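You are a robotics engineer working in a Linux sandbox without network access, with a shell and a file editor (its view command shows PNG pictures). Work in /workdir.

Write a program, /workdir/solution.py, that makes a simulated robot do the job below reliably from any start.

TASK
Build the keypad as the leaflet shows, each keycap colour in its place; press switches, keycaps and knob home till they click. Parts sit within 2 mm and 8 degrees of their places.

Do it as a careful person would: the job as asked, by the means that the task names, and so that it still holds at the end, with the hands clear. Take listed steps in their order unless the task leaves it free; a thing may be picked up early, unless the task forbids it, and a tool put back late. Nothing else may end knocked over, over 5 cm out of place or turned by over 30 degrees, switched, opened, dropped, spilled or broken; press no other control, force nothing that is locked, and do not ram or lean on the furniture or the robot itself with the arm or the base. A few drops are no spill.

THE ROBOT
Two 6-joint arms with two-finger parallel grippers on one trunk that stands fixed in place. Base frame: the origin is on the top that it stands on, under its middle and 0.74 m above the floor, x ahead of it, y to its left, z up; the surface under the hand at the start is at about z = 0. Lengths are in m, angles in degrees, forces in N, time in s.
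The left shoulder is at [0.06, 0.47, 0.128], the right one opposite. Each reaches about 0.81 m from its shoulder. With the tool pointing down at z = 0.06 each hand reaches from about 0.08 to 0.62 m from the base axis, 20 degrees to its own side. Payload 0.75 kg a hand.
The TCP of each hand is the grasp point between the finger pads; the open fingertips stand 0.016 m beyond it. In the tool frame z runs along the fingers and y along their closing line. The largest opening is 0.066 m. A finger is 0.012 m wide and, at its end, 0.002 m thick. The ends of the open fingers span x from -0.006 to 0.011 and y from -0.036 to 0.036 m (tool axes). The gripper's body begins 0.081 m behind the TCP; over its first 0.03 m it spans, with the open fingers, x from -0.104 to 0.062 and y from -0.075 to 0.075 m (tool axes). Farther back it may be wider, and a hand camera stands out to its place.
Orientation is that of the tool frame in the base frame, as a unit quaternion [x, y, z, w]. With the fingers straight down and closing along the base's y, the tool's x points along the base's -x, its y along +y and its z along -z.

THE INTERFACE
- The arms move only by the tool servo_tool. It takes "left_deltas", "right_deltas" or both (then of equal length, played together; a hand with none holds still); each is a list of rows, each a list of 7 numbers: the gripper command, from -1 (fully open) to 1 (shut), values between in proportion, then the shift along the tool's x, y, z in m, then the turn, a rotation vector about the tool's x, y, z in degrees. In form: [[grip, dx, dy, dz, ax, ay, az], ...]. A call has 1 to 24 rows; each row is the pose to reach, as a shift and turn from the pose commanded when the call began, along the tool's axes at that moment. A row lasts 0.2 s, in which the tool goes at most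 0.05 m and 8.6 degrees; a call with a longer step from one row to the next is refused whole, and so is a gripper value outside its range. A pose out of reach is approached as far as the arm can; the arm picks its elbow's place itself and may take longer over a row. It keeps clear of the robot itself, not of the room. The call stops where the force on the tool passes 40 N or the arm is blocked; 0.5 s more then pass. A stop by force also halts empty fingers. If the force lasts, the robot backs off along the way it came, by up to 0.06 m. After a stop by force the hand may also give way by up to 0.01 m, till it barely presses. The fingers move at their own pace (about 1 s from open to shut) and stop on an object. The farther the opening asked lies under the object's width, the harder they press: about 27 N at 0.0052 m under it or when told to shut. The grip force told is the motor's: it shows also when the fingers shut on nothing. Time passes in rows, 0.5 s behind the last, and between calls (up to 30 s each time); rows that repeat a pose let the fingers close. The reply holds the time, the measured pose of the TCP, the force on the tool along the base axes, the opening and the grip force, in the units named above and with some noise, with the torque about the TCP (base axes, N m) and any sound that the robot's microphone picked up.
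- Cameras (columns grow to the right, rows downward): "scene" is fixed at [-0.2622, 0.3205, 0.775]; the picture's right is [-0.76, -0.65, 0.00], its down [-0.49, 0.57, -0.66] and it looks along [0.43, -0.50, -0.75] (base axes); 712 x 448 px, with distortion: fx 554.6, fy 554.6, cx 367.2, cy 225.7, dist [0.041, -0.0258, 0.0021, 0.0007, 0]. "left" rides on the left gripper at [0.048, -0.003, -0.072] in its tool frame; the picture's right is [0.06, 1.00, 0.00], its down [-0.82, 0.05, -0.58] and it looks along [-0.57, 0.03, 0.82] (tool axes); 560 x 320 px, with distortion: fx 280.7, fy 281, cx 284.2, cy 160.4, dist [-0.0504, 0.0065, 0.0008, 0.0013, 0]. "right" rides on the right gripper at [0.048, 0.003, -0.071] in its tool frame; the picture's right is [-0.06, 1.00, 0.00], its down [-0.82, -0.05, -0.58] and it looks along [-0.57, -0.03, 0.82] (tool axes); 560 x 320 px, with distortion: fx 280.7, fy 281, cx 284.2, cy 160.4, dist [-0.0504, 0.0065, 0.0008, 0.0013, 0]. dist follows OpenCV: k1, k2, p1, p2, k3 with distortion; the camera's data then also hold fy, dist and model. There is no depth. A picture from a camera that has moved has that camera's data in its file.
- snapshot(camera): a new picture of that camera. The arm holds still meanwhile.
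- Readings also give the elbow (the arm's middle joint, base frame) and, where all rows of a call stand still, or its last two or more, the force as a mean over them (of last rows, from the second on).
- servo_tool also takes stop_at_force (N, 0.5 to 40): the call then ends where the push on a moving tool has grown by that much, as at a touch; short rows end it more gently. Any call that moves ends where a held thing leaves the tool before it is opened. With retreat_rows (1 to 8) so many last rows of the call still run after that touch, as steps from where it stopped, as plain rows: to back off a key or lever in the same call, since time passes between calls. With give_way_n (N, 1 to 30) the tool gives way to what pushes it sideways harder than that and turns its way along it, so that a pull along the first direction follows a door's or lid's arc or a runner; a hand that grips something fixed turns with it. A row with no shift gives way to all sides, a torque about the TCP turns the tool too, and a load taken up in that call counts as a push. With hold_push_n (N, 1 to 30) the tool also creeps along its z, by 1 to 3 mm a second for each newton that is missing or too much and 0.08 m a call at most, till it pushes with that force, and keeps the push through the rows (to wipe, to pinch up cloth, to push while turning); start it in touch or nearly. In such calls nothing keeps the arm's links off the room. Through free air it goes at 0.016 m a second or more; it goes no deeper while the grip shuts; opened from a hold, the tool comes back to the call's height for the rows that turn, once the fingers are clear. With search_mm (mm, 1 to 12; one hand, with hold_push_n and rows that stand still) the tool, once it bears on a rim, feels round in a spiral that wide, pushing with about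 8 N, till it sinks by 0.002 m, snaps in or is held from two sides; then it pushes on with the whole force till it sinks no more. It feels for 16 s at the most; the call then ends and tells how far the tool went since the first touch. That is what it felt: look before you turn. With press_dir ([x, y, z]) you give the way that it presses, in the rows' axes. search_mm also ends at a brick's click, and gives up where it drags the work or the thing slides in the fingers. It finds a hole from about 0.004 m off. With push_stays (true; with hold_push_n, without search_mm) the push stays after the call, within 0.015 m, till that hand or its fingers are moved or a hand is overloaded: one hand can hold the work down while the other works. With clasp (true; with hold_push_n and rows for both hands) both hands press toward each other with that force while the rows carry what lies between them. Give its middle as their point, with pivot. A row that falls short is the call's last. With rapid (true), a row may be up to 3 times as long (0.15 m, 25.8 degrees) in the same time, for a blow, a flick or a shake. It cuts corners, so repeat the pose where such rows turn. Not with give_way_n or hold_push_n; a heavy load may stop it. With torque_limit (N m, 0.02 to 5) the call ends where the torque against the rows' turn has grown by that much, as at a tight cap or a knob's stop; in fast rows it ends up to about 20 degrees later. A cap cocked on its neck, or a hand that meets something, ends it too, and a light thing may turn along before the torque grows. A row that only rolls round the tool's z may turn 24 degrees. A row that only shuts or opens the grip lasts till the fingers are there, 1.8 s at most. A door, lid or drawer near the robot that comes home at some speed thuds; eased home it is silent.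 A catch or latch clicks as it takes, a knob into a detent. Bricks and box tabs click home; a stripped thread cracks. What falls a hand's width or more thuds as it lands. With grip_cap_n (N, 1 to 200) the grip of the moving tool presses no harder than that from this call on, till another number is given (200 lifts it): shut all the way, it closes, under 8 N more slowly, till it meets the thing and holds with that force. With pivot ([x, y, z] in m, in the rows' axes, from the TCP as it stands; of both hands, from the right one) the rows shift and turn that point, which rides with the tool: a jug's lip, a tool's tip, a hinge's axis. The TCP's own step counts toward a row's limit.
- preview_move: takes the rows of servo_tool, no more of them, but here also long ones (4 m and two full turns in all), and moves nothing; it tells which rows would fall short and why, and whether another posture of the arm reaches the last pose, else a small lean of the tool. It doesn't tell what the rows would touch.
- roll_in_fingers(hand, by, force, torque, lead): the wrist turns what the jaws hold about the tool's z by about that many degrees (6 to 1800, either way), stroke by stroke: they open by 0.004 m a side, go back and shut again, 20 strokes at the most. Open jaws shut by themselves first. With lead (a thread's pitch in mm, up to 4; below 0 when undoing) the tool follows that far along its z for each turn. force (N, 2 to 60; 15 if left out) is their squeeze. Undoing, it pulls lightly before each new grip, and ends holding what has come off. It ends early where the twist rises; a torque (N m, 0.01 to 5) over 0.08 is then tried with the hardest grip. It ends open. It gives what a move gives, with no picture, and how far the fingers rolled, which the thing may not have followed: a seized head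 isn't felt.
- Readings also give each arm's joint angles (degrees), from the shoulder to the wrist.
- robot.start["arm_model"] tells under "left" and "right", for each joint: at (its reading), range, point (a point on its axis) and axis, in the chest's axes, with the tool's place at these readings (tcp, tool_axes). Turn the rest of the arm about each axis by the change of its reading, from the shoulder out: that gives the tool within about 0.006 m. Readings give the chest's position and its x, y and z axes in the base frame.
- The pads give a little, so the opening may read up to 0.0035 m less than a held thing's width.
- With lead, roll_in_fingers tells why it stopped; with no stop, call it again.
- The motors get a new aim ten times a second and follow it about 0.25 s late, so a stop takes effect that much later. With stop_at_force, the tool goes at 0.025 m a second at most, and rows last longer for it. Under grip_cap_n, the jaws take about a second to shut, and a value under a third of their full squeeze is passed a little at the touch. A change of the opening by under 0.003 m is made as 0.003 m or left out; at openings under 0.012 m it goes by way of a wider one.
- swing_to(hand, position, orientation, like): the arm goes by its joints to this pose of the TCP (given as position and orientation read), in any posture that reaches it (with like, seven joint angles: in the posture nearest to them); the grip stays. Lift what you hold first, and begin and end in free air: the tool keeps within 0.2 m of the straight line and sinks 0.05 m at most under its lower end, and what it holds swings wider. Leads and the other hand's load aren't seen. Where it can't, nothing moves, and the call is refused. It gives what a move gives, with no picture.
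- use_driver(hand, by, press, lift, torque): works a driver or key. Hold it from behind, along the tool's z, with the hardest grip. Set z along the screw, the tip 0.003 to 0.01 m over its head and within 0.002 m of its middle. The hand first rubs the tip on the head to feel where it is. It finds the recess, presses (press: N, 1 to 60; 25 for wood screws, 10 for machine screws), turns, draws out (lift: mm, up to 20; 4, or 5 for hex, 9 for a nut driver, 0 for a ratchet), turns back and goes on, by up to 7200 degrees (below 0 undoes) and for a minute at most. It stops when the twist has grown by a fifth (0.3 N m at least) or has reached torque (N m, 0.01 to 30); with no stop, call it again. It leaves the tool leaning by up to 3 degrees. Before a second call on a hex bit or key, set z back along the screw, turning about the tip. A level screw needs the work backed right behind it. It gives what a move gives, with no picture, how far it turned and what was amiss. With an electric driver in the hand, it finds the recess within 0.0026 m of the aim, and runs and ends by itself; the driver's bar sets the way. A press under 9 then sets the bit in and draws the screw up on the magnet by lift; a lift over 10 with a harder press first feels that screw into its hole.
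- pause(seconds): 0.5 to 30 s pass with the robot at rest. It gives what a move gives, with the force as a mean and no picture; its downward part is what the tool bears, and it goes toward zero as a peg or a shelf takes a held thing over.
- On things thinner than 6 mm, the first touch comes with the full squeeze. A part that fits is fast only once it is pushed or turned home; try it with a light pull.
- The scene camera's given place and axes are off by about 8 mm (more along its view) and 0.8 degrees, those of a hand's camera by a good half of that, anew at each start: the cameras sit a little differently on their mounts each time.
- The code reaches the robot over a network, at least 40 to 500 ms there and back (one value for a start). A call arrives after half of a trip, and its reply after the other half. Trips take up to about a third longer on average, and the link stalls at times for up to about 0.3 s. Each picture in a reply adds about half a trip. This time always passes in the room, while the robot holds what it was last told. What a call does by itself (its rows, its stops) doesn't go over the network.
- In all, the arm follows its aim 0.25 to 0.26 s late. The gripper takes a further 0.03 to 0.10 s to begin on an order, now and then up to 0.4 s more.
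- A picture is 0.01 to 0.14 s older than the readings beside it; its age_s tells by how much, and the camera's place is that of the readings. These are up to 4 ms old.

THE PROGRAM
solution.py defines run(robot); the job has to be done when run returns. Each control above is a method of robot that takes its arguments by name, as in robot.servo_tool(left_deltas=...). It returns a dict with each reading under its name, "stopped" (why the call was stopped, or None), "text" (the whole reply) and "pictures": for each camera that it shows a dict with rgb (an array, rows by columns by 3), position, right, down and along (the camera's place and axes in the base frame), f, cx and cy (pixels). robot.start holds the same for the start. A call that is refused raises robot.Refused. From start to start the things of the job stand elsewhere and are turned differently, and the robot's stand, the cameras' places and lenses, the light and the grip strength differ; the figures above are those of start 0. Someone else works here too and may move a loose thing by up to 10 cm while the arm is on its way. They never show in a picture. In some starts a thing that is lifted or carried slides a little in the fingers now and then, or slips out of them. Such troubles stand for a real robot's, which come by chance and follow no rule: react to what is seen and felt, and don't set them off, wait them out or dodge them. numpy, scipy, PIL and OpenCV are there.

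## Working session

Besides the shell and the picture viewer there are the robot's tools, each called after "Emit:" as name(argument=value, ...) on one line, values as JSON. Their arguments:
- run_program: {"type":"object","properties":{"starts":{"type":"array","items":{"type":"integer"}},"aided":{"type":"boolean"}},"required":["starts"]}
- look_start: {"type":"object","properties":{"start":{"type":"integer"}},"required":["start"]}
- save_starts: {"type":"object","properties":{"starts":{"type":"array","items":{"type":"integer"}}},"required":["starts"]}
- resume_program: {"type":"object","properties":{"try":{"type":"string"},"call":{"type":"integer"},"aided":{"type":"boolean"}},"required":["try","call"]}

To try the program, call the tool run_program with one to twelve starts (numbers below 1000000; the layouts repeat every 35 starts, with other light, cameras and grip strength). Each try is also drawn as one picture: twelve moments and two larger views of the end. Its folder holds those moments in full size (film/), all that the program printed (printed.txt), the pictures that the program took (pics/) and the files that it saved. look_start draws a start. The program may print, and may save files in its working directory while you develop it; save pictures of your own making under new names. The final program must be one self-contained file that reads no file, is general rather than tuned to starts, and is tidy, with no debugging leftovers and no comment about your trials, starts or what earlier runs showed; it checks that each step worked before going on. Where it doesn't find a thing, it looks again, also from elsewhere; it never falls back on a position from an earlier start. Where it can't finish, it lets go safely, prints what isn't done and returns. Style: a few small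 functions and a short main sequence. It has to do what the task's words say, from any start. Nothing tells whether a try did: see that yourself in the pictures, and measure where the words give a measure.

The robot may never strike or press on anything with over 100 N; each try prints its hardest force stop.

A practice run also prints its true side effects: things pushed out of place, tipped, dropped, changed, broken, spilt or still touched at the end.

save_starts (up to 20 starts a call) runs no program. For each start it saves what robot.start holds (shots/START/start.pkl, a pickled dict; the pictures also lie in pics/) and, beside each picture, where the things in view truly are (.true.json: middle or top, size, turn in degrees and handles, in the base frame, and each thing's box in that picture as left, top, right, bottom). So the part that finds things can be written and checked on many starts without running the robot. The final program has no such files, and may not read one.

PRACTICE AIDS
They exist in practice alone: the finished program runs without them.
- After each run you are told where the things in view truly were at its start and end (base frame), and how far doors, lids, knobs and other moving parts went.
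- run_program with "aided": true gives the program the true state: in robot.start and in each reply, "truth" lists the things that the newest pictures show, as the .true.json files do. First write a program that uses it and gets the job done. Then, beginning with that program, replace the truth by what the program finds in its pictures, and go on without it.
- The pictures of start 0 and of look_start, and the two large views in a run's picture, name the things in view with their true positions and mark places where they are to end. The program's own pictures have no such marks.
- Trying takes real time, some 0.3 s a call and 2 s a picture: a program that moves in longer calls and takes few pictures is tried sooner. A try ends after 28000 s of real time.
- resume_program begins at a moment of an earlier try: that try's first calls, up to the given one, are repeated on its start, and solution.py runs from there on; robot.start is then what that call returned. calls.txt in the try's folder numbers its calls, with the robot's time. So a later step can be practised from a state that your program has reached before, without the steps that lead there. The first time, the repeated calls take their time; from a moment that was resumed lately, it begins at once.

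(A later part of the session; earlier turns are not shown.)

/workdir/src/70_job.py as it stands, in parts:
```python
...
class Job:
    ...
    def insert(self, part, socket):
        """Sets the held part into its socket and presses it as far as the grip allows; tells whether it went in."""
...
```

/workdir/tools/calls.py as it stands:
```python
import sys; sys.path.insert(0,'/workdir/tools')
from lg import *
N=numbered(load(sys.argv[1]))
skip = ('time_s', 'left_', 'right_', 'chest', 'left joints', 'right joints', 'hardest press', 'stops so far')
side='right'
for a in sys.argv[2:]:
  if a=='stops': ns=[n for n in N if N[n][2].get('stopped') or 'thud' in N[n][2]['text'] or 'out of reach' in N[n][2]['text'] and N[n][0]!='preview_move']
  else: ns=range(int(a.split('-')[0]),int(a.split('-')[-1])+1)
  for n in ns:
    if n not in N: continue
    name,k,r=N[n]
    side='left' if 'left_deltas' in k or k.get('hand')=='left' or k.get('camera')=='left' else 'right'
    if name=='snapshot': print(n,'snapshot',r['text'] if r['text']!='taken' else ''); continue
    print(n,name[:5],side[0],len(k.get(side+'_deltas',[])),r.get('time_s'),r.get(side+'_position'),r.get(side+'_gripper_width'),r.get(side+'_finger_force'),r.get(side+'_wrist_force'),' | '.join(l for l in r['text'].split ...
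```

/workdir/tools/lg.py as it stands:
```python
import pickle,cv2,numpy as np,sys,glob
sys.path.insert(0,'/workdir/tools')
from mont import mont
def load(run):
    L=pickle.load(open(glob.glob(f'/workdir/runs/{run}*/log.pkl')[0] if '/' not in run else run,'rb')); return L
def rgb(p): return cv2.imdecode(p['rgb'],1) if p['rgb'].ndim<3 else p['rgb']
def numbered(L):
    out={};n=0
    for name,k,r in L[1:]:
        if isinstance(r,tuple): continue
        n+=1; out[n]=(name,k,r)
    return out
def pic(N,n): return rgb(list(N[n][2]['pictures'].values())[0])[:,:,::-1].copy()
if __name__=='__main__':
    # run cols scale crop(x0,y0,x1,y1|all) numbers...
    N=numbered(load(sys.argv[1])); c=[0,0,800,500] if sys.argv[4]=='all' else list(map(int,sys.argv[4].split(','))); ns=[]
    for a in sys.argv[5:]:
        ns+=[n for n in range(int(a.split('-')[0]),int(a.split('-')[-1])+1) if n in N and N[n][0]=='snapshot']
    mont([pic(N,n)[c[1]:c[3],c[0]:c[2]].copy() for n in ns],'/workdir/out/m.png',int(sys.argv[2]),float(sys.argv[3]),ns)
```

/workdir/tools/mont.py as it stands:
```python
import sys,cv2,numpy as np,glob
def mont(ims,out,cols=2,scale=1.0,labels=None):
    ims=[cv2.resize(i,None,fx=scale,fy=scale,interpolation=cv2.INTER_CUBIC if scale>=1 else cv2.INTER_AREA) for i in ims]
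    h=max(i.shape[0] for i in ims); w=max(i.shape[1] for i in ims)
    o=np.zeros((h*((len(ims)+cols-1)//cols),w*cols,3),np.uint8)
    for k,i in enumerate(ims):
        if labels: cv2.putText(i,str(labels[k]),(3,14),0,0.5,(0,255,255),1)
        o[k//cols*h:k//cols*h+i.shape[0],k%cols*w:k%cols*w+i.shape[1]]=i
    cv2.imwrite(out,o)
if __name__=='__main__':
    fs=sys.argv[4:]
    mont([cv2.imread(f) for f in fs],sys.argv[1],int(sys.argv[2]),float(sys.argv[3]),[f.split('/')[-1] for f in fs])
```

```bash
cd /workdir && python - <<'EOF'
import sys; sys.path.insert(0,'tools')
from lg import *
ims=[];lab=[]
for run,ns in (('034_start30',(435,437,441,529,563,586,612,640)),('034_start33',(170,172,186,191,200,244)),('034_start31',(244,249,300,302))):
    N=numbered(load(run))
    for n in ns:
        while N[n][0]!='snapshot': n+=1
        ims.append(pic(N,n)[20:230,170:400].copy()); lab.append(run[-2:]+':%d'%n)
mont(ims,'out/m.png',6,1.0,lab)
EOF
awk '$1>=435 && $1<=443' runs/034_start30/printed.txt | cut -c1-120; python tools/calls.py 034_start30 438-443 | cut -c1-120;  awk '$1>=240 && $1<=246' runs/034_start31/printed.txt | cut -c1-120; python tools/calls.py 034_start31 241-246 | cut -c1-120
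```

```text
 436  592.0 hold 0.98 [ 0.47 -0.03 -0.01] rpy [ 0.04  0.21 -0.24] 16.40
 439  595.8 hold 0.95 [ 0.52 -0.03 -0.08] rpy [ 0.07  0.64 -0.32] 16.40
 439  595.8 case 0.87 318 [-0.71  0.07  0.34]
 441  597.8 hold 0.98 [ 0.54 -0.02 -0.16] rpy [ 0.09  0.96 -0.39] 15.70
 441  597.8 case 0.90 302 [-0.11 -0.06  0.29]
 443  601.8 SLIPPED red keycap [ 133.43 -281.39   50.35] rpy [-179.61    0.89 -116.75]
438 servo r 13 595.8 [0.1361, -0.2787, 0.0653] 0.0164 6.0 [-0.1, 1.2, 4.2] 
439 snapshot 
440 servo r 4 597.8 [0.1372, -0.2779, 0.0578] 0.0157 32.0 [-0.8, -0.2, 6.3] 
441 snapshot 
442 servo r 3 599.6 [0.1364, -0.2781, 0.0576] 0.0157 31.5 [4.3, 9.9, -0.8] 
443 servo r 7 601.8 [0.1374, -0.2805, 0.0515] 0.0 25.7 [1.1, 0.9, 3.2] heard: snap | stopped in row 7 (right hand): the 
 241  368.3 hold 0.92 [ 0.58  0.1  -0.07] rpy [-0.01  0.72  0.19] 15.40
 245  376.3 hold 0.82 [0.55 0.09 0.06] rpy [-0.    1.06  0.26] 15.40
 245  376.3 case 0.85 195 [-0.18 -0.39 -0.17]
 246  378.9 SLIPPED switch [270.35 -75.22  51.05] rpy [179.77  -7.07 -36.93]
241 snapshot 
242 previ l 15 None None None None None every row is in reach
243 servo l 24 374.5 [0.2756, -0.0656, 0.0748] 0.0154 4.8 [-8.6, 22.4, -2.8] 
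244 servo l 5 376.3 [0.2717, -0.0776, 0.0699] 0.0154 4.6 [2.5, -5.2, 4.4] 
245 snapshot 
246 servo l 6 378.9 [0.2714, -0.0767, 0.0525] 0.0 20.9 [2.0, -7.1, 2.6] stopped in row 5 (left hand): the held thing lef
```

View /workdir/out/m.png

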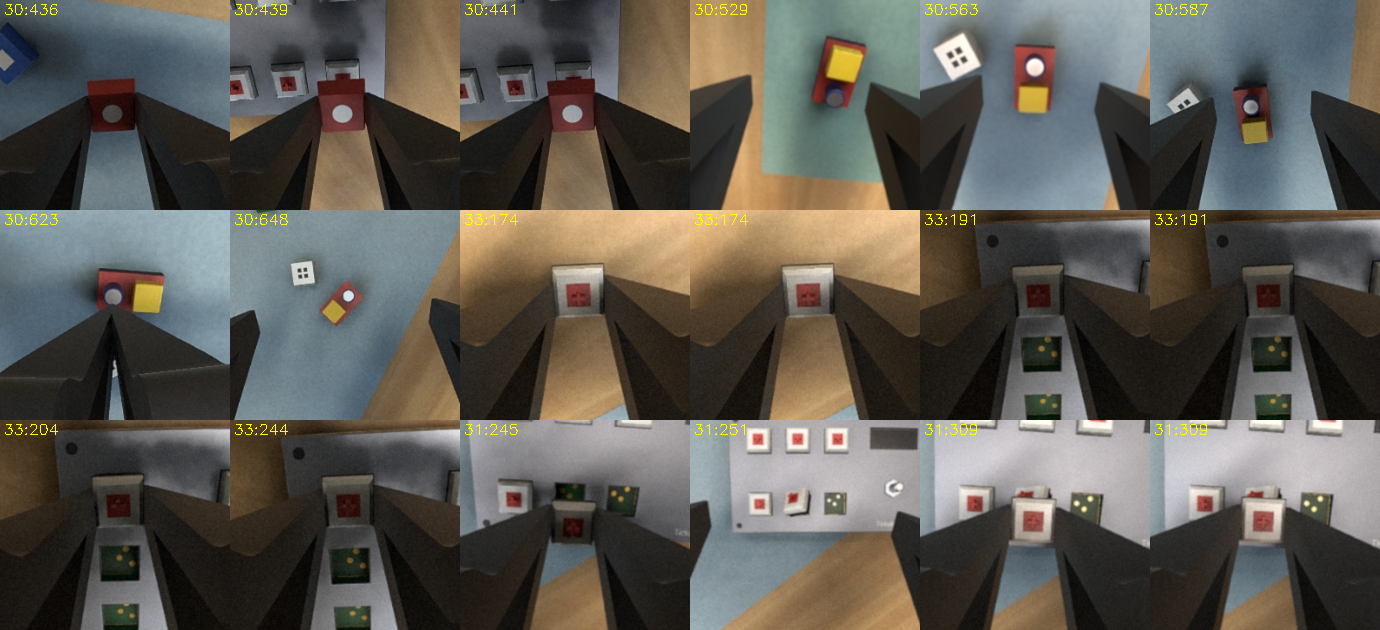

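```bash
cd /workdir && wc -l src/* && cat tools/build.sh && cat src/10_kin* src/20_shapes*
```

```text
  116 src/10_kin.py
  138 src/20_shapes.py
  279 src/30_vision.py
  238 src/40_arm.py
  129 src/50_room.py
  129 src/55_finding.py
   97 src/57_fallen.py
  284 src/60_bench.py
  428 src/70_job.py
 1838 total
#!/bin/bash
# usage: build.sh [dev tail]
cd /workdir
if [ -z "$1" ]; then cat src/*.py > solution.py; else cat src/*.py tools/dev.py "$@" > solution.py; fi
python -c "import ast;ast.parse(open('solution.py').read())" && wc -l solution.py
import re
from collections import namedtuple
from contextlib import suppress
from copy import copy
from itertools import product

import cv2
import numpy as np
from scipy.ndimage import gaussian_filter
from scipy.spatial import ConvexHull
from scipy.spatial.transform import Rotation

MM = 0.001
DEG = np.pi / 180


# ---------------------------------------------------------------- poses

def pose(position=(0, 0, 0), rotation=None):
    matrix = np.eye(4)
    matrix[:3, 3] = position
    if rotation is not None:
        matrix[:3, :3] = rotation
    return matrix


def about_y(angle):
    c, s = np.cos(angle), np.sin(angle)
    return np.array([[c, 0, s], [0, 1, 0], [-s, 0, c]])


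def about_z(angle):
    c, s = np.cos(angle), np.sin(angle)
    return np.array([[c, -s, 0], [s, c, 0], [0, 0, 1]])


def flat(x, y, yaw, z=0.0):
    """The pose of something that stands level."""
    return pose((x, y, z), about_z(yaw))


def from_twist(twist):
    return pose(twist[:3], cv2.Rodrigues(np.array(twist[3:], float))[0])


def to_twist(matrix):
    return np.r_[matrix[:3, 3], Rotation.from_matrix(matrix[:3, :3]).as_rotvec()]


def inverse(matrix):
    rotation = matrix[:3, :3].T
    return pose(-rotation @ matrix[:3, 3], rotation)


def apply(matrix, points):
    return np.asarray(points) @ matrix[:3, :3].T + matrix[:3, 3]


def raised(matrix, height):
    return pose((0, 0, height)) @ matrix


def heading(matrix):
    return np.arctan2(matrix[1, 0], matrix[0, 0])


def distance_between(first, second):
    return np.linalg.norm(first[:2, 3] - second[:2, 3])


def pointing_down(position, yaw, tilt=0.0):
    """A tool pose whose camera faces along yaw; tilt swings the fingers that way too."""
    return pose(position, about_z(yaw) @ about_y(np.pi - tilt))


# ---------------------------------------------------------------- kinematics

UPPER_ARM = np.array([0.05955, 0.0, 0.3])
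FOREARM = 0.3
WRIST_TO_TCP = 0.1998


def forward(shoulder, q):
    """The tool's pose at the joint angles q; all roll joints count anticlockwise."""
    upper = about_z(q[0]) @ about_y(q[1])
    fore = upper @ about_y(q[2])
    tool = fore @ about_z(q[3]) @ about_y(q[4]) @ about_z(q[5])
    return pose(shoulder + upper @ UPPER_ARM + fore[:, 2] * FOREARM + tool[:, 2] * WRIST_TO_TCP, tool)


def backward(shoulder, tool):
    """The elbow-up joint angles for a tool pose; beyond reach, those of the arm stretched toward it."""
    wrist = tool[:3, 3] - tool[:3, 2] * WRIST_TO_TCP - shoulder
    upper = np.linalg.norm(UPPER_ARM)
    span = np.clip(np.linalg.norm(wrist), 0.01, upper + FOREARM - 0.1 * MM)
    lean = np.arctan2(np.hypot(*wrist[:2]), wrist[2])
    first = lean - np.arccos((upper ** 2 + span ** 2 - FOREARM ** 2) / (2 * upper * span))
    second = lean + np.arccos((FOREARM ** 2 + span ** 2 - upper ** 2) / (2 * FOREARM * span))
    swing, lift = np.arctan2(wrist[1], wrist[0]), first - np.arctan2(UPPER_ARM[0], UPPER_ARM[2])
    rest = (about_z(swing) @ about_y(second)).T @ tool[:3, :3]
    return np.array([swing, lift, second - lift, np.arctan2(rest[1, 2], rest[0, 2]),
                     np.arccos(np.clip(rest[2, 2], -1, 1)), np.arctan2(rest[2, 1], -rest[2, 0])])


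def jacobian(shoulder, q):
    """The tool's twist, in its own axes, for a turn of each joint."""
    back = inverse(forward(shoulder, q))
    return np.array([to_twist(back @ forward(shoulder, q + step)) for step in np.eye(6) * 1e-6]).T / 1e-6


def fused_joints(shoulder, q, tool):
    """The joint angles that agree best with both the rounded joint readings and the tool's reading."""
    weights = 0.033 * DEG / np.repeat([0.1 * MM, 0.06 * DEG], 3)
    slopes = jacobian(shoulder, q) * weights[:, None]
    miss = weights * to_twist(inverse(forward(shoulder, q)) @ tool)
    return q + np.linalg.solve(slopes.T @ slopes + np.eye(6), slopes.T @ miss)


# ---------------------------------------------------------------- shapes (sizes in mm)

def rectangle(width, depth, z, x=0.0, y=0.0):
    return np.array([[x + i * width / 2, y + j * depth / 2, z] for i, j in ((-1, -1), (1, -1), (1, 1), (-1, 1))])


def square(size, z, x=0.0, y=0.0):
    return rectangle(size, size, z, x, y)


def circle(diameter, z, x=0.0, y=0.0, corners=24):
    angles, radius = np.arange(corners) * 2 * np.pi / corners, diameter / 2 / np.cos(np.pi / corners)
    return np.c_[x + np.cos(angles) * radius, y + np.sin(angles) * radius, np.full(corners, z)]


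def four_fold(corners, z):
    """The ring that repeats these corners at each quarter turn."""
    return np.vstack([np.c_[corners, np.full(len(corners), z)] @ about_z(turn * np.pi / 2).T for turn in range(4)])


def outline(*rings):
    return [edge for ring in rings for edge in zip(ring, np.roll(ring, -1, axis=0))]


class Shape:
    """Edges, sampled as points with directions, and the convex solids that can hide them.

    Marks are edges that show whatever the light and the background are.
    """

    def __init__(self, edges, solids=(), marks=(), spacing=1.5):
        self.edges, self.solids = np.array([*marks, *edges], float), [np.array(solid, float) for solid in solids]
        starts, spans = self.edges[:, 0], self.edges[:, 1] - self.edges[:, 0]
        lengths = np.linalg.norm(spans, axis=1)
        counts = np.maximum(lengths // spacing - 1, 1).astype(int)
        self.edge_of = np.repeat(np.arange(len(counts)), counts)
        shares = np.concatenate([(np.arange(count) + 1) / (count + 1) for count in counts])
        self.points = (starts[self.edge_of] + spans[self.edge_of] * shares[:, None]) * MM
        self.marked = self.edge_of < (len(marks) or len(edges))
        self.along = (spans / lengths[:, None])[self.edge_of]
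        self.faces = [np.unique(ConvexHull(solid * MM).equations.round(7), axis=0) for solid in self.solids]

    def unhidden(self, eye):
        """Which points have a free line of sight to the eye."""
        free = np.ones(len(self.points), bool)
        for faces in self.faces:
            near = self.points @ faces[:, :3].T + faces[:, 3] + 0.05 * MM
            far = eye @ faces[:, :3].T + faces[:, 3]
            crossing = near / (near - far + 1e-12)
            enters = np.where(near > 0, np.where(far > 0, 2, crossing), 0).max(axis=1)
            leaves = np.where((near <= 0) & (far > 0), crossing, 1).min(axis=1)
            free &= enters >= leaves
        return free


def switch_shape():
    foot, skirt, waist, top = square(13.75, 0), square(14.85, 5.65), square(14.65, 9.3), square(12.3, 11)
    edges = outline(foot, skirt, waist, top) + list(zip(foot, square(13.75, 4.6))) + list(zip(skirt, waist))
    solids = [np.r_[foot, square(13.75, 5.65)], np.r_[skirt, waist, top], np.r_[square(3.5, 11), square(3.5, 15)]]
    return Shape(edges, solids, outline(square(6.83, 11.05)))


def cap_shape(legend=()):
    foot, top = square(17.6, 0), square(15.5, 10)
    return Shape(outline(foot, top, square(4.8, 0)) + list(zip(foot, top)), [np.r_[foot, top]], outline(*legend))


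def knob_shape():
    foot, shoulder, top = circle(26.1, 0), circle(26, 15.2), circle(24.5, 16)
    return Shape(outline(foot, shoulder, circle(7.6, 0, corners=16)), [np.r_[foot, shoulder, top]], outline(top))


PLATE = 18.0
SOCKETS = [(x, y) for y in (20, -20) for x in (-46, -21, 4)]
SHAFT = (42.25, -10.15)

# body, top, grip: heights over the part's foot, the last one of the fingertips that hold it.
# mouth, entered, home: heights of that foot in the case at the first touch, once it is safely in, and after the click.
# within: how well it must be lined up. turns: in how many ways it fits. leans: the angles at which it can lie.
Kind = namedtuple("Kind", "shape width body top grip mouth entered home within turns leans")
SWITCH = Kind(switch_shape(), width=15.6, body=11, top=15, grip=7.5, mouth=PLATE, entered=15.8, home=13.2,
              within=0.55, turns=4, leans=(0, 40, 78, 90, 99, 127, 139))
CAP = Kind(cap_shape(), width=17.6, body=10, top=10, grip=3, mouth=28.2, entered=26.6, home=25,
           within=0.8, turns=4, leans=(0, 30, 65, 97, 150, 180))
KNOB = Kind(knob_shape(), width=26.1, body=16, top=16, grip=6, mouth=32, entered=27.5, home=21,
            within=0.7, turns=24, leans=(0, 30, 60, 90, 120, 150, 180))

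# The keycaps in the order of the sockets, with the outlines of their legends.
KEYCAPS = {
    "red keycap": cap_shape([circle(7.4, 10, corners=12)]),
    "yellow keycap": cap_shape([four_fold([(4.15, -1), (4.15, 1), (1, 1)], 10)]),
    "green keycap": cap_shape([four_fold([(4.55, 0)], 10)]),
    "blue keycap": cap_shape([square(6.55, 10)]),
    "white keycap": cap_shape([square(2.9, 10, x, y) for x in (-2.2, 2.2) for y in (-2.2, 2.2)]),
    "purple keycap": cap_shape([four_fold([(5.4, 0), (1.27, 1.27)], 10)]),
}

# The leaflet's steps: back row before front row, switches before keycaps, the knob last.
STEPS = [*(("switch", socket) for socket in SOCKETS), *zip(KEYCAPS, SOCKETS), ("knob", SHAFT)]


def kind_of(name):
    return {"switch": SWITCH, "knob": KNOB}.get(name, CAP)


def half_size(kind):
    return np.array([kind.width / 2, kind.width / 2, kind.body]) * MM


def in_case(xy, z, turn=0.0):
    return flat(xy[0] * MM, xy[1] * MM, turn, z * MM)


def case_shape(seated=()):
    """The case with parts on it, given as pairs of a shape and its offset."""
    top = rectangle(132, 78, PLATE)
    edges = outline(top, rectangle(32, 14, PLATE, 42.5, 22), *[square(14.35, PLATE, x, y) for x, y in SOCKETS])
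    solids = [np.r_[circle(6, PLATE, *SHAFT, 8), circle(6, 32, *SHAFT, 8)], np.r_[top, rectangle(132, 78, 0)]]
    for shape, offset in seated:
        edges += list(shape.edges + offset)
        solids += [solid + offset for solid in shape.solids]
    return Shape(edges, solids, spacing=2.2)


# A finger as the hand's camera sees it, y counted outward from its pad: flank, two tip corners, inner edge.
FINGER = np.array([[14.03, 16.63, -15.87], [8.41, 0.09, 16.32], [-1.59, -0.15, 15.13], [-20.18, 5.06, -35.0]])
TIPS = np.array([3.4, 0.0, 15.8]) * MM


def finger_outline(width, side):
    return (FINGER + (0, width / MM / 2, 0)) * (1, side, 1)


def fingers_shape(width):
    outlines = [finger_outline(width, side) for side in (-1, 1)]
    return Shape([edge for corners in outlines for edge in zip(corners, corners[1:])])
```

```bash
cd /workdir && cat src/30_vision* src/40_arm*
```

```text
# ---------------------------------------------------------------- pictures

DIRECTIONS = 12


def camera_pose(picture):
    axes = np.array([picture["right"], picture["down"], picture["along"]]).T
    return pose(picture["position"], Rotation.from_matrix(axes).as_matrix())


def sample(image, pixels):
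    pixels = np.asarray(pixels, np.float32)
    return cv2.remap(image, pixels[..., 0], pixels[..., 1], cv2.INTER_CUBIC, borderMode=cv2.BORDER_REPLICATE)


def edge_maps(image, clear):
    """For each of several directions across an edge: how clearly each pixel shows such an edge."""
    smooth = cv2.GaussianBlur(image, (0, 0), 0.8)
    across, down = cv2.Sobel(smooth, -1, 1, 0) / 8, cv2.Sobel(smooth, -1, 0, 1) / 8
    total = np.sum(across ** 2 + down ** 2, axis=2)
    angles = np.arange(DIRECTIONS) * np.pi / DIRECTIONS
    shares = [np.sum((across * np.cos(a) + down * np.sin(a)) ** 2, axis=2) / (total + 1e-3) for a in angles]
    strength = np.sqrt(total) / (np.sqrt(total) + 8)
    return [np.where(clear, share ** 4 * strength - 0.27 * strength, 0).astype(np.float32) for share in shares]


def shifted_scores(maps, pixels, normals, low, size):
    """How well edge points match the maps at every shift from low on, as a table of that size."""
    bins = np.round(np.arctan2(normals[:, 1], normals[:, 0]) * DIRECTIONS / np.pi).astype(int) % DIRECTIONS
    scores = np.zeros((size[1], size[0]), np.float32)
    height, width = maps[0].shape
    for (u, v), direction in zip(np.round(pixels + low).astype(int), bins):
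        left, top, right, bottom = max(u, 0), max(v, 0), min(u + size[0], width), min(v + size[1], height)
        if left < right and top < bottom:
            scores[top - v:bottom - v, left - u:right - u] += maps[direction][top:bottom, left:right]
    return scores


class Shot:
    """A picture from a hand's camera, with the joint readings that go with it."""

    def __init__(self, arm, picture):
        self.arm = arm
        self.image = picture["rgb"].astype(np.float32)
        self.focal, self.centre = np.array([picture["f"], picture["fy"]]), np.array([picture["cx"], picture["cy"]])
        self.distortion = picture["dist"]
        self.q = arm.q
        self.clear = np.zeros(self.image.shape[:2], np.uint8)
        self.clear[3:-3, 3:-3] = 1
        self._maps = None

    def camera(self, state=None):
        return self.arm.camera(self.q, state)

    def project(self, points):
        k1, k2, p1, p2, _ = self.distortion
        x, y = np.moveaxis(np.clip(points[..., :2] / np.maximum(points[..., 2:], 0.01), -1.6, 1.6), -1, 0)
        r2 = x * x + y * y
        gain = 1 + k1 * r2 + k2 * r2 * r2
        bent = (x * gain + 2 * p1 * x * y + p2 * (r2 + 2 * x * x), y * gain + p1 * (r2 + 2 * y * y) + 2 * p2 * x * y)
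        return np.stack(bent, axis=-1) * self.focal + self.centre

    def points_at(self, pixels, heights):
        """Where the rays of pixels come down to these heights."""
        plain = (np.reshape(pixels, (-1, 1, 2)) - self.centre) / self.focal
        plain = cv2.undistortPoints(plain, np.eye(3), np.array(self.distortion))[:, 0]
        camera = self.camera()
        rays = np.c_[plain, np.ones(len(plain))] @ camera[:3, :3].T
        return camera[:3, 3] + rays * ((heights - camera[2, 3]) / np.minimum(rays[:, 2], -0.1))[:, None]

    def shows(self, pixels):
        u, v = np.moveaxis(np.clip(np.round(pixels).astype(int), 0, np.array(self.clear.shape[::-1]) - 1), -1, 0)
        return self.clear[v, u] > 0

    def cover(self, polygon, border=5):
        self.clear, polygon = self.clear.copy(), [np.round(polygon).astype(np.int32)]
        cv2.fillPoly(self.clear, polygon, 0)
        cv2.polylines(self.clear, polygon, True, 0, border)
        self._maps = None

    def cover_solid(self, view, corners, border=5):
        """Covers the convex solid with these corners, which it samples, as they may lie behind the camera."""
        points = apply(view, (corners[:, None] + (corners - corners[:, None]) * np.linspace(0, 1, 9)[:, None, None, None]).reshape(-1, 3))
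        pixels = self.project(points[points[:, 2] > 0.02]).astype(np.float32)
        if len(pixels):
            self.cover(cv2.convexHull(pixels)[:, 0], border)

    def cover_fingers(self):
        for side in (-1, 1):
            corners = finger_outline(self.arm.width, side)
            pixels = self.project(apply(inverse(self.arm.mount()), corners * MM))
            flank, _, _, inner = pixels
            below = inner + 3 * (inner - pixels[2])
            self.cover(np.r_[[flank + (600 * side, 0)], pixels, [below, below + (900 * side, 0)]], border=7)

    def maps(self):
        if self._maps is None:
            self._maps = edge_maps(self.image, self.clear > 0)
        return self._maps

    def trace(self, shape, view):
        """Where a shape's points fall, the directions across their edges, and which are unhidden."""
        points = apply(view, shape.points)
        pixels = self.project(points)
        along = self.project(points + shape.along @ view[:3, :3].T * MM) - pixels
        lengths = np.linalg.norm(along, axis=1)
        broadside = lengths * points[:, 2] > 0.2 * MM * self.focal[0]
        normals = along[:, ::-1] * (1, -1) / (lengths[:, None] + 1e-9)
        return pixels, normals, broadside & shape.unhidden(inverse(view)[:3, 3])

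    def nearest_edges(self, pixels, normals, reach):
        """How far along its normal the clearest edge lies from each pixel, and its contrast."""
        steps = np.arange(-reach - 1.5, reach + 1.6, 0.5)
        lines = pixels[:, None] + normals[:, None] * steps[:, None]
        sideways = normals[:, None, ::-1] * (1, -1)
        colours = sum(sample(self.image, lines + sideways * side) for side in (-1, 0, 1)) / 3
        contrast = np.linalg.norm(colours[:, 4:] - colours[:, :-4], axis=2)
        before, middle, after, steps = contrast[:, :-2], contrast[:, 1:-1], contrast[:, 2:], steps[3:-3]
        merit = ((middle >= before) & (middle >= after)) * np.minimum(middle, 40) * np.exp(-(steps / reach) ** 2)
        best = np.arange(len(pixels)), merit.argmax(axis=1)
        bend = np.minimum(before[best] - 2 * middle[best] + after[best], -1e-6)
        offsets = steps[best[1]] + np.clip(0.25 * (before[best] - after[best]) / bend, -0.5, 0.5)
        return offsets, np.where(merit[best] > 0, middle[best], 0)


# ---------------------------------------------------------------- fitting shapes

class Fit:
    """A shape's pose in a picture: the expected view, bent by a twist until its edges match."""

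    PIXEL_NOISE, EDGE_BIAS = 0.3, 0.2

    def __init__(self, shot, shape, view, prior, twist, reaches=(3.5, 2.5, 2.0, 1.5, 1.5)):
        self.twist, self.covariance, self.support, self.matched = twist, prior, 0.0, 0
        certainty = np.linalg.inv(prior)
        for reach in reaches:
            self.view = view @ from_twist(self.twist)
            pixels, normals, seen = shot.trace(shape, self.view)
            seen &= shot.shows(pixels)
            if seen.sum() < 8:
                self.support, self.matched = 0.0, 0
                return
            offsets, contrast = shot.nearest_edges(pixels[seen], normals[seen], reach)
            slopes = self.slopes(shot, shape.points[seen], normals[seen])
            misses = offsets
            for _ in range(3):
                weights = self.weights(shape.edge_of[seen], contrast, misses / (0.3 * reach))
                self.covariance = np.linalg.inv(slopes.T @ (slopes * weights[:, None]) + certainty)
                step = self.covariance @ (slopes.T @ (weights * offsets) - certainty @ self.twist)
                misses = offsets - slopes @ step
            self.view = self.view @ from_twist(step)
            self.twist = to_twist(inverse(view) @ self.view)
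        hits, marked = (np.abs(misses) < 0.8) & (contrast > 10), shape.marked[seen]
        self.matched, self.support = hits.sum(), (hits.mean() + hits[marked].sum() / max(marked.sum(), 4)) / 2

    def slopes(self, shot, points, normals):
        """How far each edge point moves across its edge for each component of a twist."""
        placed = apply(self.view, points)
        pull = np.c_[normals, -np.sum(normals * placed[:, :2], axis=1) / placed[:, 2]] * shot.focal[0] / placed[:, 2:]
        pull = pull @ self.view[:3, :3]
        return np.c_[pull, np.cross(points, pull)]

    def weights(self, edge_of, contrast, misses):
        """Faint and stray points count less, and the points of one edge share an error."""
        weights = np.clip((contrast - 6) / 20, 0, 1) / (1 + misses ** 2) ** 2 / self.PIXEL_NOISE ** 2
        return weights / (1 + np.bincount(edge_of, weights)[edge_of] * self.EDGE_BIAS ** 2)


def rough_twists(shot, shape, view, prior, tries=40, keep=3):
    """The twists within the prior at which the shape lies best on the picture's edges."""
    pixels, _, seen = shot.trace(shape, view)
    inside = np.all((pixels > -30) & (pixels < np.array(shot.clear.shape[::-1]) + 30), axis=1) & seen
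    if inside.sum() < 8:
        return []
    middle = shape.points[inside].mean(axis=0)
    slide = np.array([shot.project(apply(view @ from_twist(step), middle)) for step in np.eye(6) * 1e-5])
    slide = (slide - shot.project(apply(view, middle))).T / 1e-5
    spread = slide @ prior @ slide.T
    to_shift = prior @ slide.T @ np.linalg.inv(spread)
    reach = int(min(3.5 * np.sqrt(spread.diagonal().max()) + 2, 60))
    shifts = np.mgrid[-reach:reach + 1, -reach:reach + 1][::-1].reshape(2, -1).T
    unlikely = 0.002 * inside.sum() * np.sum(shifts @ np.linalg.inv(spread + np.eye(2)) * shifts, axis=1)
    draws = np.random.default_rng(0).multivariate_normal(np.zeros(6), 1.5 * prior, tries)
    found = []
    for twist in [np.zeros(6), *(draws - draws @ slide.T @ to_shift.T)]:
        pixels, normals, seen = shot.trace(shape, view @ from_twist(twist))
        scores = shifted_scores(shot.maps(), pixels[seen], normals[seen], -reach, (2 * reach + 1,) * 2).ravel() - unlikely
        start = view @ from_twist(twist + to_shift @ shifts[scores.argmax()])
        wanted = shot.project(apply(view @ from_twist(twist), middle)) + shifts[scores.argmax()]
        start[:2, 3] += (wanted - shot.project(apply(start, middle))) * apply(start, middle)[2] / shot.focal
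        found.append((scores.max(), to_twist(inverse(view) @ start)))
    return [twist for _, twist in sorted(found, key=lambda item: -item[0])[:keep]]


def best_fit(shot, shape, view, prior, tries=12):
    """The best of the fits from several beginnings; after a wide search, also of one that may jump to farther edges."""
    def merit(fit):
        return fit.matched * fit.support

    best = max((Fit(shot, shape, view, prior, twist) for twist in [np.zeros(6), *rough_twists(shot, shape, view, prior, tries)]), key=merit)
    return best if tries < 40 else max(best, Fit(shot, shape, view, prior, best.twist, (6, 5, 4, 3, 2, 1.5, 1.5)), key=merit)


# ---------------------------------------------------------------- what is known

class Estimate:
    """One Kalman filter for the errors of both arms and the places of all things."""

    def __init__(self):
        self.mean, self.covariance = np.zeros(0), np.zeros((0, 0))

    def add(self, spread):
        index = len(self.mean) + np.arange(len(spread))
        self.mean, self.covariance = np.pad(self.mean, (0, len(spread))), np.pad(self.covariance, (0, len(spread)))
        self.blur(index, spread)
        return index

    def blur(self, index, spread):
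        self.covariance[index, index] += np.square(spread)

    def restart(self, index, spread):
        self.mean[index] = self.covariance[index] = self.covariance[:, index] = 0
        self.blur(index, spread)

    def predict(self, placing, index):
        """A pose that depends on these entries, the covariance of its twist, and that with all entries."""
        expected = placing(self.mean)
        back, slopes = inverse(expected), np.zeros((6, len(self.mean)))
        for entry in index:
            change = back @ placing(self.mean + 1e-6 * (np.arange(len(self.mean)) == entry))
            slopes[:, entry] = np.r_[change[:3, 3], change[2, 1], change[0, 2], change[1, 0]] / 1e-6
        return expected, slopes @ self.covariance @ slopes.T, self.covariance @ slopes.T

    def correct(self, prior, link, twist, posterior):
        gain = link @ np.linalg.inv(prior)
        self.mean = self.mean + gain @ twist
        self.covariance = self.covariance - gain @ (prior - posterior) @ gain.T


def spread(sideways, height, lean, turn):
    """Standard deviations for a twist, from mm and degrees."""
    return np.array([sideways * MM, sideways * MM, height * MM, lean * DEG, lean * DEG, turn * DEG])


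class Thing:
    """Something with a known shape, placed in the base frame or, while held, in a tool's frame."""

    SLACK = np.diag(spread(0.1, 0.2, 0.15, 0.05) ** 2)

    def __init__(self, estimate, shape, fewest_points=15):
        self.estimate, self.shape, self.fewest_points = estimate, shape, fewest_points
        self.index = estimate.add(np.zeros(6))
        self.origin, self.holder = np.eye(4), None

    def put(self, origin, doubt, holder=None):
        self.origin, self.holder = origin, holder
        self.estimate.restart(self.index, doubt)

    def place(self, state=None):
        return self.origin @ from_twist((self.estimate.mean if state is None else state)[self.index])

    def expected_in(self, shot):
        def view(state):
            camera = shot.arm.mount(state) if self.holder else shot.camera(state)
            return inverse(camera) @ self.place(state)

        view, prior, link = self.estimate.predict(view, np.r_[shot.arm.index, self.index])
        return view, prior + self.SLACK, link

    def observe(self, shot, support=0.6, tries=12):
        """Learns from the thing's look in a picture; gives the fit, or None if it is not where expected."""
        view, prior, link = self.expected_in(shot)
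        fit = best_fit(shot, self.shape, view, prior, tries)
        if fit.support < support or fit.matched < self.fewest_points or fit.twist @ np.linalg.solve(prior, fit.twist) > 40:
            return None
        self.estimate.correct(prior, link, fit.twist, fit.covariance)
        return fit


# ---------------------------------------------------------------- the arms

OPENING = 0.066
LIGHT, GENTLE, FIRM = 3, 6, 200


class Blocked(Exception):
    """An arm could not get to where it was sent."""


class Slipped(Exception):
    """The part in the hand has left the fingers."""


class Arm:
    """One arm. Poses are true ones; joint angles are those that the motors read."""

    ROW_SHIFT, ROW_TURN, MOST_ROWS = 0.035, 8.0 * DEG, 24
    OFFSETS = np.array([1.2, 1.2, 1.2, 2.0, 2.0, 2.5]) * DEG
    FLEX = np.array([3.0, 2.0, 1.0]) * DEG
    MOUNT = spread(4, 6, 0.5, 0.5)
    STIFFNESS = np.array([56, 345, 295, 13, 48, 13.5])

    def __init__(self, robot, side, estimate):
        self.robot, self.side, self.estimate = robot, side, estimate
        self.outward = 1 if side == "left" else -1
        self.shoulder = np.array([0.06, 0.47 * self.outward, 0.128])
        self.index = estimate.add(np.r_[self.OFFSETS, self.FLEX, self.MOUNT])
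        self.learnt_lag = np.zeros((2, 6))
        self.grip, self.squeeze, self.q, self.clicks, self.upset = -1.0, FIRM, None, 0, True
        self.read(robot.start)
        self.command = self.q
        self.given_mount = inverse(forward(self.shoulder, self.q)) @ camera_pose(robot.start["pictures"][side])
        self.mount_readings = []

    # what the readings mean

    def errors(self, q, state=None):
        own = (self.estimate.mean if state is None else state)[self.index]
        fore = np.sin(q[1] + q[2])
        loads = (0.3 * (np.sin(q[1] + 0.2) + fore) - 0.35, fore - 0.95, np.sin(q[1] + q[2] + q[4]))
        return own[:6] + np.insert(own[6:9] * loads, (0, 2, 3), 0)

    def tool(self, q=None, state=None):
        q = self.q if q is None else q
        return forward(self.shoulder, q + self.errors(q, state))

    def mount(self, state=None):
        return self.given_mount @ from_twist((self.estimate.mean if state is None else state)[self.index[9:]])

    def camera(self, q, state=None):
        return self.tool(q, state) @ self.mount(state)

    def joints_for(self, tool):
        q = backward(self.shoulder, tool)
        return q - self.errors(q - self.errors(q))

    def drift(self, angle):
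        """The errors change a little whenever the joints turn."""
        self.estimate.blur(self.index[:6], np.full(6, 0.1 * DEG * np.sqrt(angle)))

    def read(self, reply):
        side = self.side
        tool = pose(reply[side + "_position"], Rotation.from_quat(reply[side + "_orientation"]).as_matrix())
        mirror = np.where([1, 0, 0, 1, 0, 1], -self.outward, 1)
        self.posture = list(reply[side + "_joint angles"])
        q = fused_joints(self.shoulder, mirror * np.radians(np.delete(self.posture, 2)), tool)
        if self.q is not None:
            self.drift(min(np.abs(q - self.q)[:5].max(), 0.6) + 0.1 * abs(q[5] - self.q[5]))
        self.q, self.width = q, reply[side + "_gripper_width"]
        self.force, self.pinch = np.array(reply[side + "_wrist_force"]), reply[side + "_finger_force"]
        self.clicks += "heard: snap" in reply["text"]

    def snapshot(self):
        """A picture; its camera's place is read back into joint angles by the usual offset between the two."""
        reply = self.robot.snapshot(camera=self.side)
        picture, self.clicks = reply["pictures"][self.side], self.clicks + ("heard: snap" in reply["text"])
        tool = camera_pose(picture) @ inverse(self.given_mount)
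        self.mount_readings.append(to_twist(inverse(forward(self.shoulder, self.q)) @ tool))
        self.q = backward(self.shoulder, tool @ inverse(from_twist(np.median(self.mount_readings, axis=0))))
        return Shot(self, picture)

    def look(self):
        shot = self.snapshot()
        shot.cover_fingers()
        return shot

    # moving

    def lag(self, q, direction):
        """How far each joint stays from its command after turning in a direction (+1, -1, or 0 at rest)."""
        reach = 0.3 * (np.sin(q[1] + 0.2) + np.sin(q[1] + q[2]))
        usual = np.array([[-0.22, 1.7 * reach - 0.75, -0.3, -0.3, -0.3, -0.3], [0.25, 4.8 * reach, 0.8, 0.3, 0.35, 0.3]])
        forth, back = usual * DEG + self.learnt_lag
        return (forth + back + direction * (forth - back)) / 2

    def rows(self, commands):
        back = inverse(forward(self.shoulder, self.command))
        twists = [to_twist(back @ forward(self.shoulder, q)) for q in commands]
        return [[self.grip, *twist[:3].tolist(), *np.degrees(twist[3:]).tolist()] for twist in twists]

    def send(self, commands):
        """Plays joint commands, one a row; tells whether all were played."""
        for first in range(0, len(commands), self.MOST_ROWS):
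            batch = commands[first:first + self.MOST_ROWS]
            reply = self.robot.servo_tool(**{self.side + "_deltas": self.rows(batch)}, grip_cap_n=self.squeeze)
            self.read(reply)
            self.command = batch[-1]
            if reply["stopped"] or "out of reach" in reply["text"]:
                self.command, self.upset = self.q, True
                if "left the tool" in reply["text"]:
                    raise Slipped()
                return False
        return True

    def short_rows(self, commands):
        """Asks the robot which of these commands, counted from 1, it would not follow."""
        text = self.robot.preview_move(**{self.side + "_deltas": self.rows(commands)})["text"]
        short = re.search(r"fall short: row ([\d, ]+)", text)
        return [int(row) for row in re.findall(r"\d+", short[1])] if short else []

    def can_follow(self, route):
        commands = self.commands(route, self.ROW_SHIFT)[0]
        return not self.short_rows(commands[::-1][::1 + len(commands) // self.MOST_ROWS][::-1])

    def can_reach(self, tool, force):
        """Whether the robot would let the tool come down to a pose, push there with a force, and rise again."""
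        above, near, there = (self.joints_for(raised(tool, height)) for height in (0.12, 0.025, 0))
        commands = [*np.linspace(self.command, above, 7)[1:], near, self.pushing(there, force),
                    *(q - self.lag(q, -self.sinking(q).clip(-1, 1)) for q in (there, near))]
        return max(self.short_rows(commands), default=0) < 8

    def steps(self, start, end, shift):
        """Joint angles from start to end, in steps that fit a row."""
        marks = [forward(self.shoulder, q) for q in np.linspace(start, end, 5)]
        twists = np.array([to_twist(inverse(a) @ b) for a, b in zip(marks, marks[1:])])
        need = max(np.linalg.norm(twists[:, :3], axis=1).max() / shift, np.linalg.norm(twists[:, 3:], axis=1).max() / self.ROW_TURN)
        return list(np.linspace(start, end, int(4.2 * need) + 2)[1:])

    def commands(self, route, shift):
        """Commands that lead each joint along a route by its friction and ease into the end; also each joint's last direction."""
        path = [self.q]
        for goal in route:
            path += self.steps(path[-1], goal, shift)
        path[-1:] = [path[-2] + (path[-1] - path[-2]) * share for share in (0.6, 0.9, 1.0)]
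        direction, commands, anchor = np.zeros(6), [self.command], self.q
        for q in path[1:]:
            turned = np.abs(q - anchor) > 0.03 * DEG
            direction, anchor = np.where(turned, np.sign(q - anchor), direction), np.where(turned, q, anchor)
            commands += self.steps(commands[-1], q - self.lag(q, direction), 0.047)
        return commands[1:], direction

    def follow(self, route, shift=ROW_SHIFT):
        """Goes through joint angles; tells whether it got to the last."""
        start, (commands, direction) = self.q, self.commands(route, shift)
        arrived = self.send(commands)
        if arrived:
            self.learn_lag(direction, np.abs(route[-1] - start), self.q - route[-1])
        return arrived

    def learn_lag(self, direction, travel, miss):
        gain = np.where(travel > 0.3 * DEG, 0.7, 0.4) * (np.abs(miss) < 1.5 * DEG)
        self.learnt_lag += gain * miss * np.array([np.where(direction == sign, 1, 0.25) for sign in (1, -1)])

    def move(self, tool, shift=0.012):
        """A short, straight move."""
        return self.follow([self.joints_for(tool)], shift)

    def sinking(self, q):
        """How the joints turn for each metre that the tool goes straight down."""
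        return np.linalg.solve(jacobian(self.shoulder, q), np.r_[-forward(self.shoulder, q)[2, :3], 0, 0, 0])

    def pushing(self, q, force):
        """The command that makes the fingertips push straight down with a force."""
        push = -force * forward(self.shoulder, q)[2, :3]
        give = jacobian(self.shoulder, q).T @ np.r_[push, np.cross(TIPS, push)] / self.STIFFNESS
        return q - self.lag(q, self.sinking(q).clip(-1, 1)) + give

    def lower(self, by):
        """Lowers the command without turning it, which the motors follow most smoothly, bears down a little and eases off."""
        start, deepest = forward(self.shoulder, self.command), by + min(3.5 * MM, 8 / (self.STIFFNESS @ self.sinking(self.q) ** 2))
        depths = np.r_[np.linspace(0, deepest, 7)[1:], deepest, deepest, deepest, by]
        self.send([backward(self.shoulder, raised(start, -depth)) for depth in depths])

    def relax(self):
        """Commands the place where the arm is, so that it pushes on nothing."""
        self.send(self.steps(self.command, self.q - self.lag(self.q, 0), 0.01))

    def press(self, way):
        """Pushes straight down, harder and harder, until it clicks, the force is at its limit, or the hand has gone well over the way."""
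        clicks, lowest = self.clicks, self.tool()[2, 3] - way - 2 * MM
        for force in (8, 13, 18, 23, 28):
            rows = self.steps(self.command, self.pushing(self.q, force), 0.004)
            played = self.send(rows + rows[-1:] * 2)
            note("  push", force, self.force, played)
            if not played or self.clicks > clicks or np.linalg.norm(self.force) > 31 or self.tool()[2, 3] < lowest:
                break
        self.relax()

    def set_opening(self, width):
        self.grip = float(np.clip(1 - 2 * width / OPENING, -1, 1))

    def open_to(self, width):
        self.set_opening(width)
        self.send([self.command])

    def shut(self, squeeze):
        """Closes the fingers until they hold with that many newtons, while the arm keeps its place."""
        self.relax()
        self.grip, self.squeeze = 1.0, squeeze
        for _ in range(3):
            before = self.width
            self.send([self.command])
            if self.pinch > squeeze / 2 or before - self.width < 0.3 * MM:
                break

    def swing(self, tool):
        """Goes to a pose in free air. Unlike rows, this works when a stop has left the commanded pose unknown."""
        command = self.joints_for(tool) - self.lag(self.q, 0)
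        goal = forward(self.shoulder, command)
        try:
            self.read(self.robot.swing_to(hand=self.side, position=goal[:3, 3].tolist(), like=self.posture,
                                          orientation=Rotation.from_matrix(goal[:3, :3]).as_quat().tolist()))
        except self.robot.Refused:
            return False
        self.command, self.upset = command, False
        return True

    def calibrate_mount(self):
        """Finds where the camera truly sits, from the look of the fingers."""
        fingers = Thing(self.estimate, None)
        fingers.put(np.eye(4), np.zeros(6), holder=self)
        for width in (0.02, 0.044, OPENING):
            self.open_to(width)
            fingers.shape = fingers_shape(self.width)
            fingers.observe(self.snapshot(), tries=40)
```

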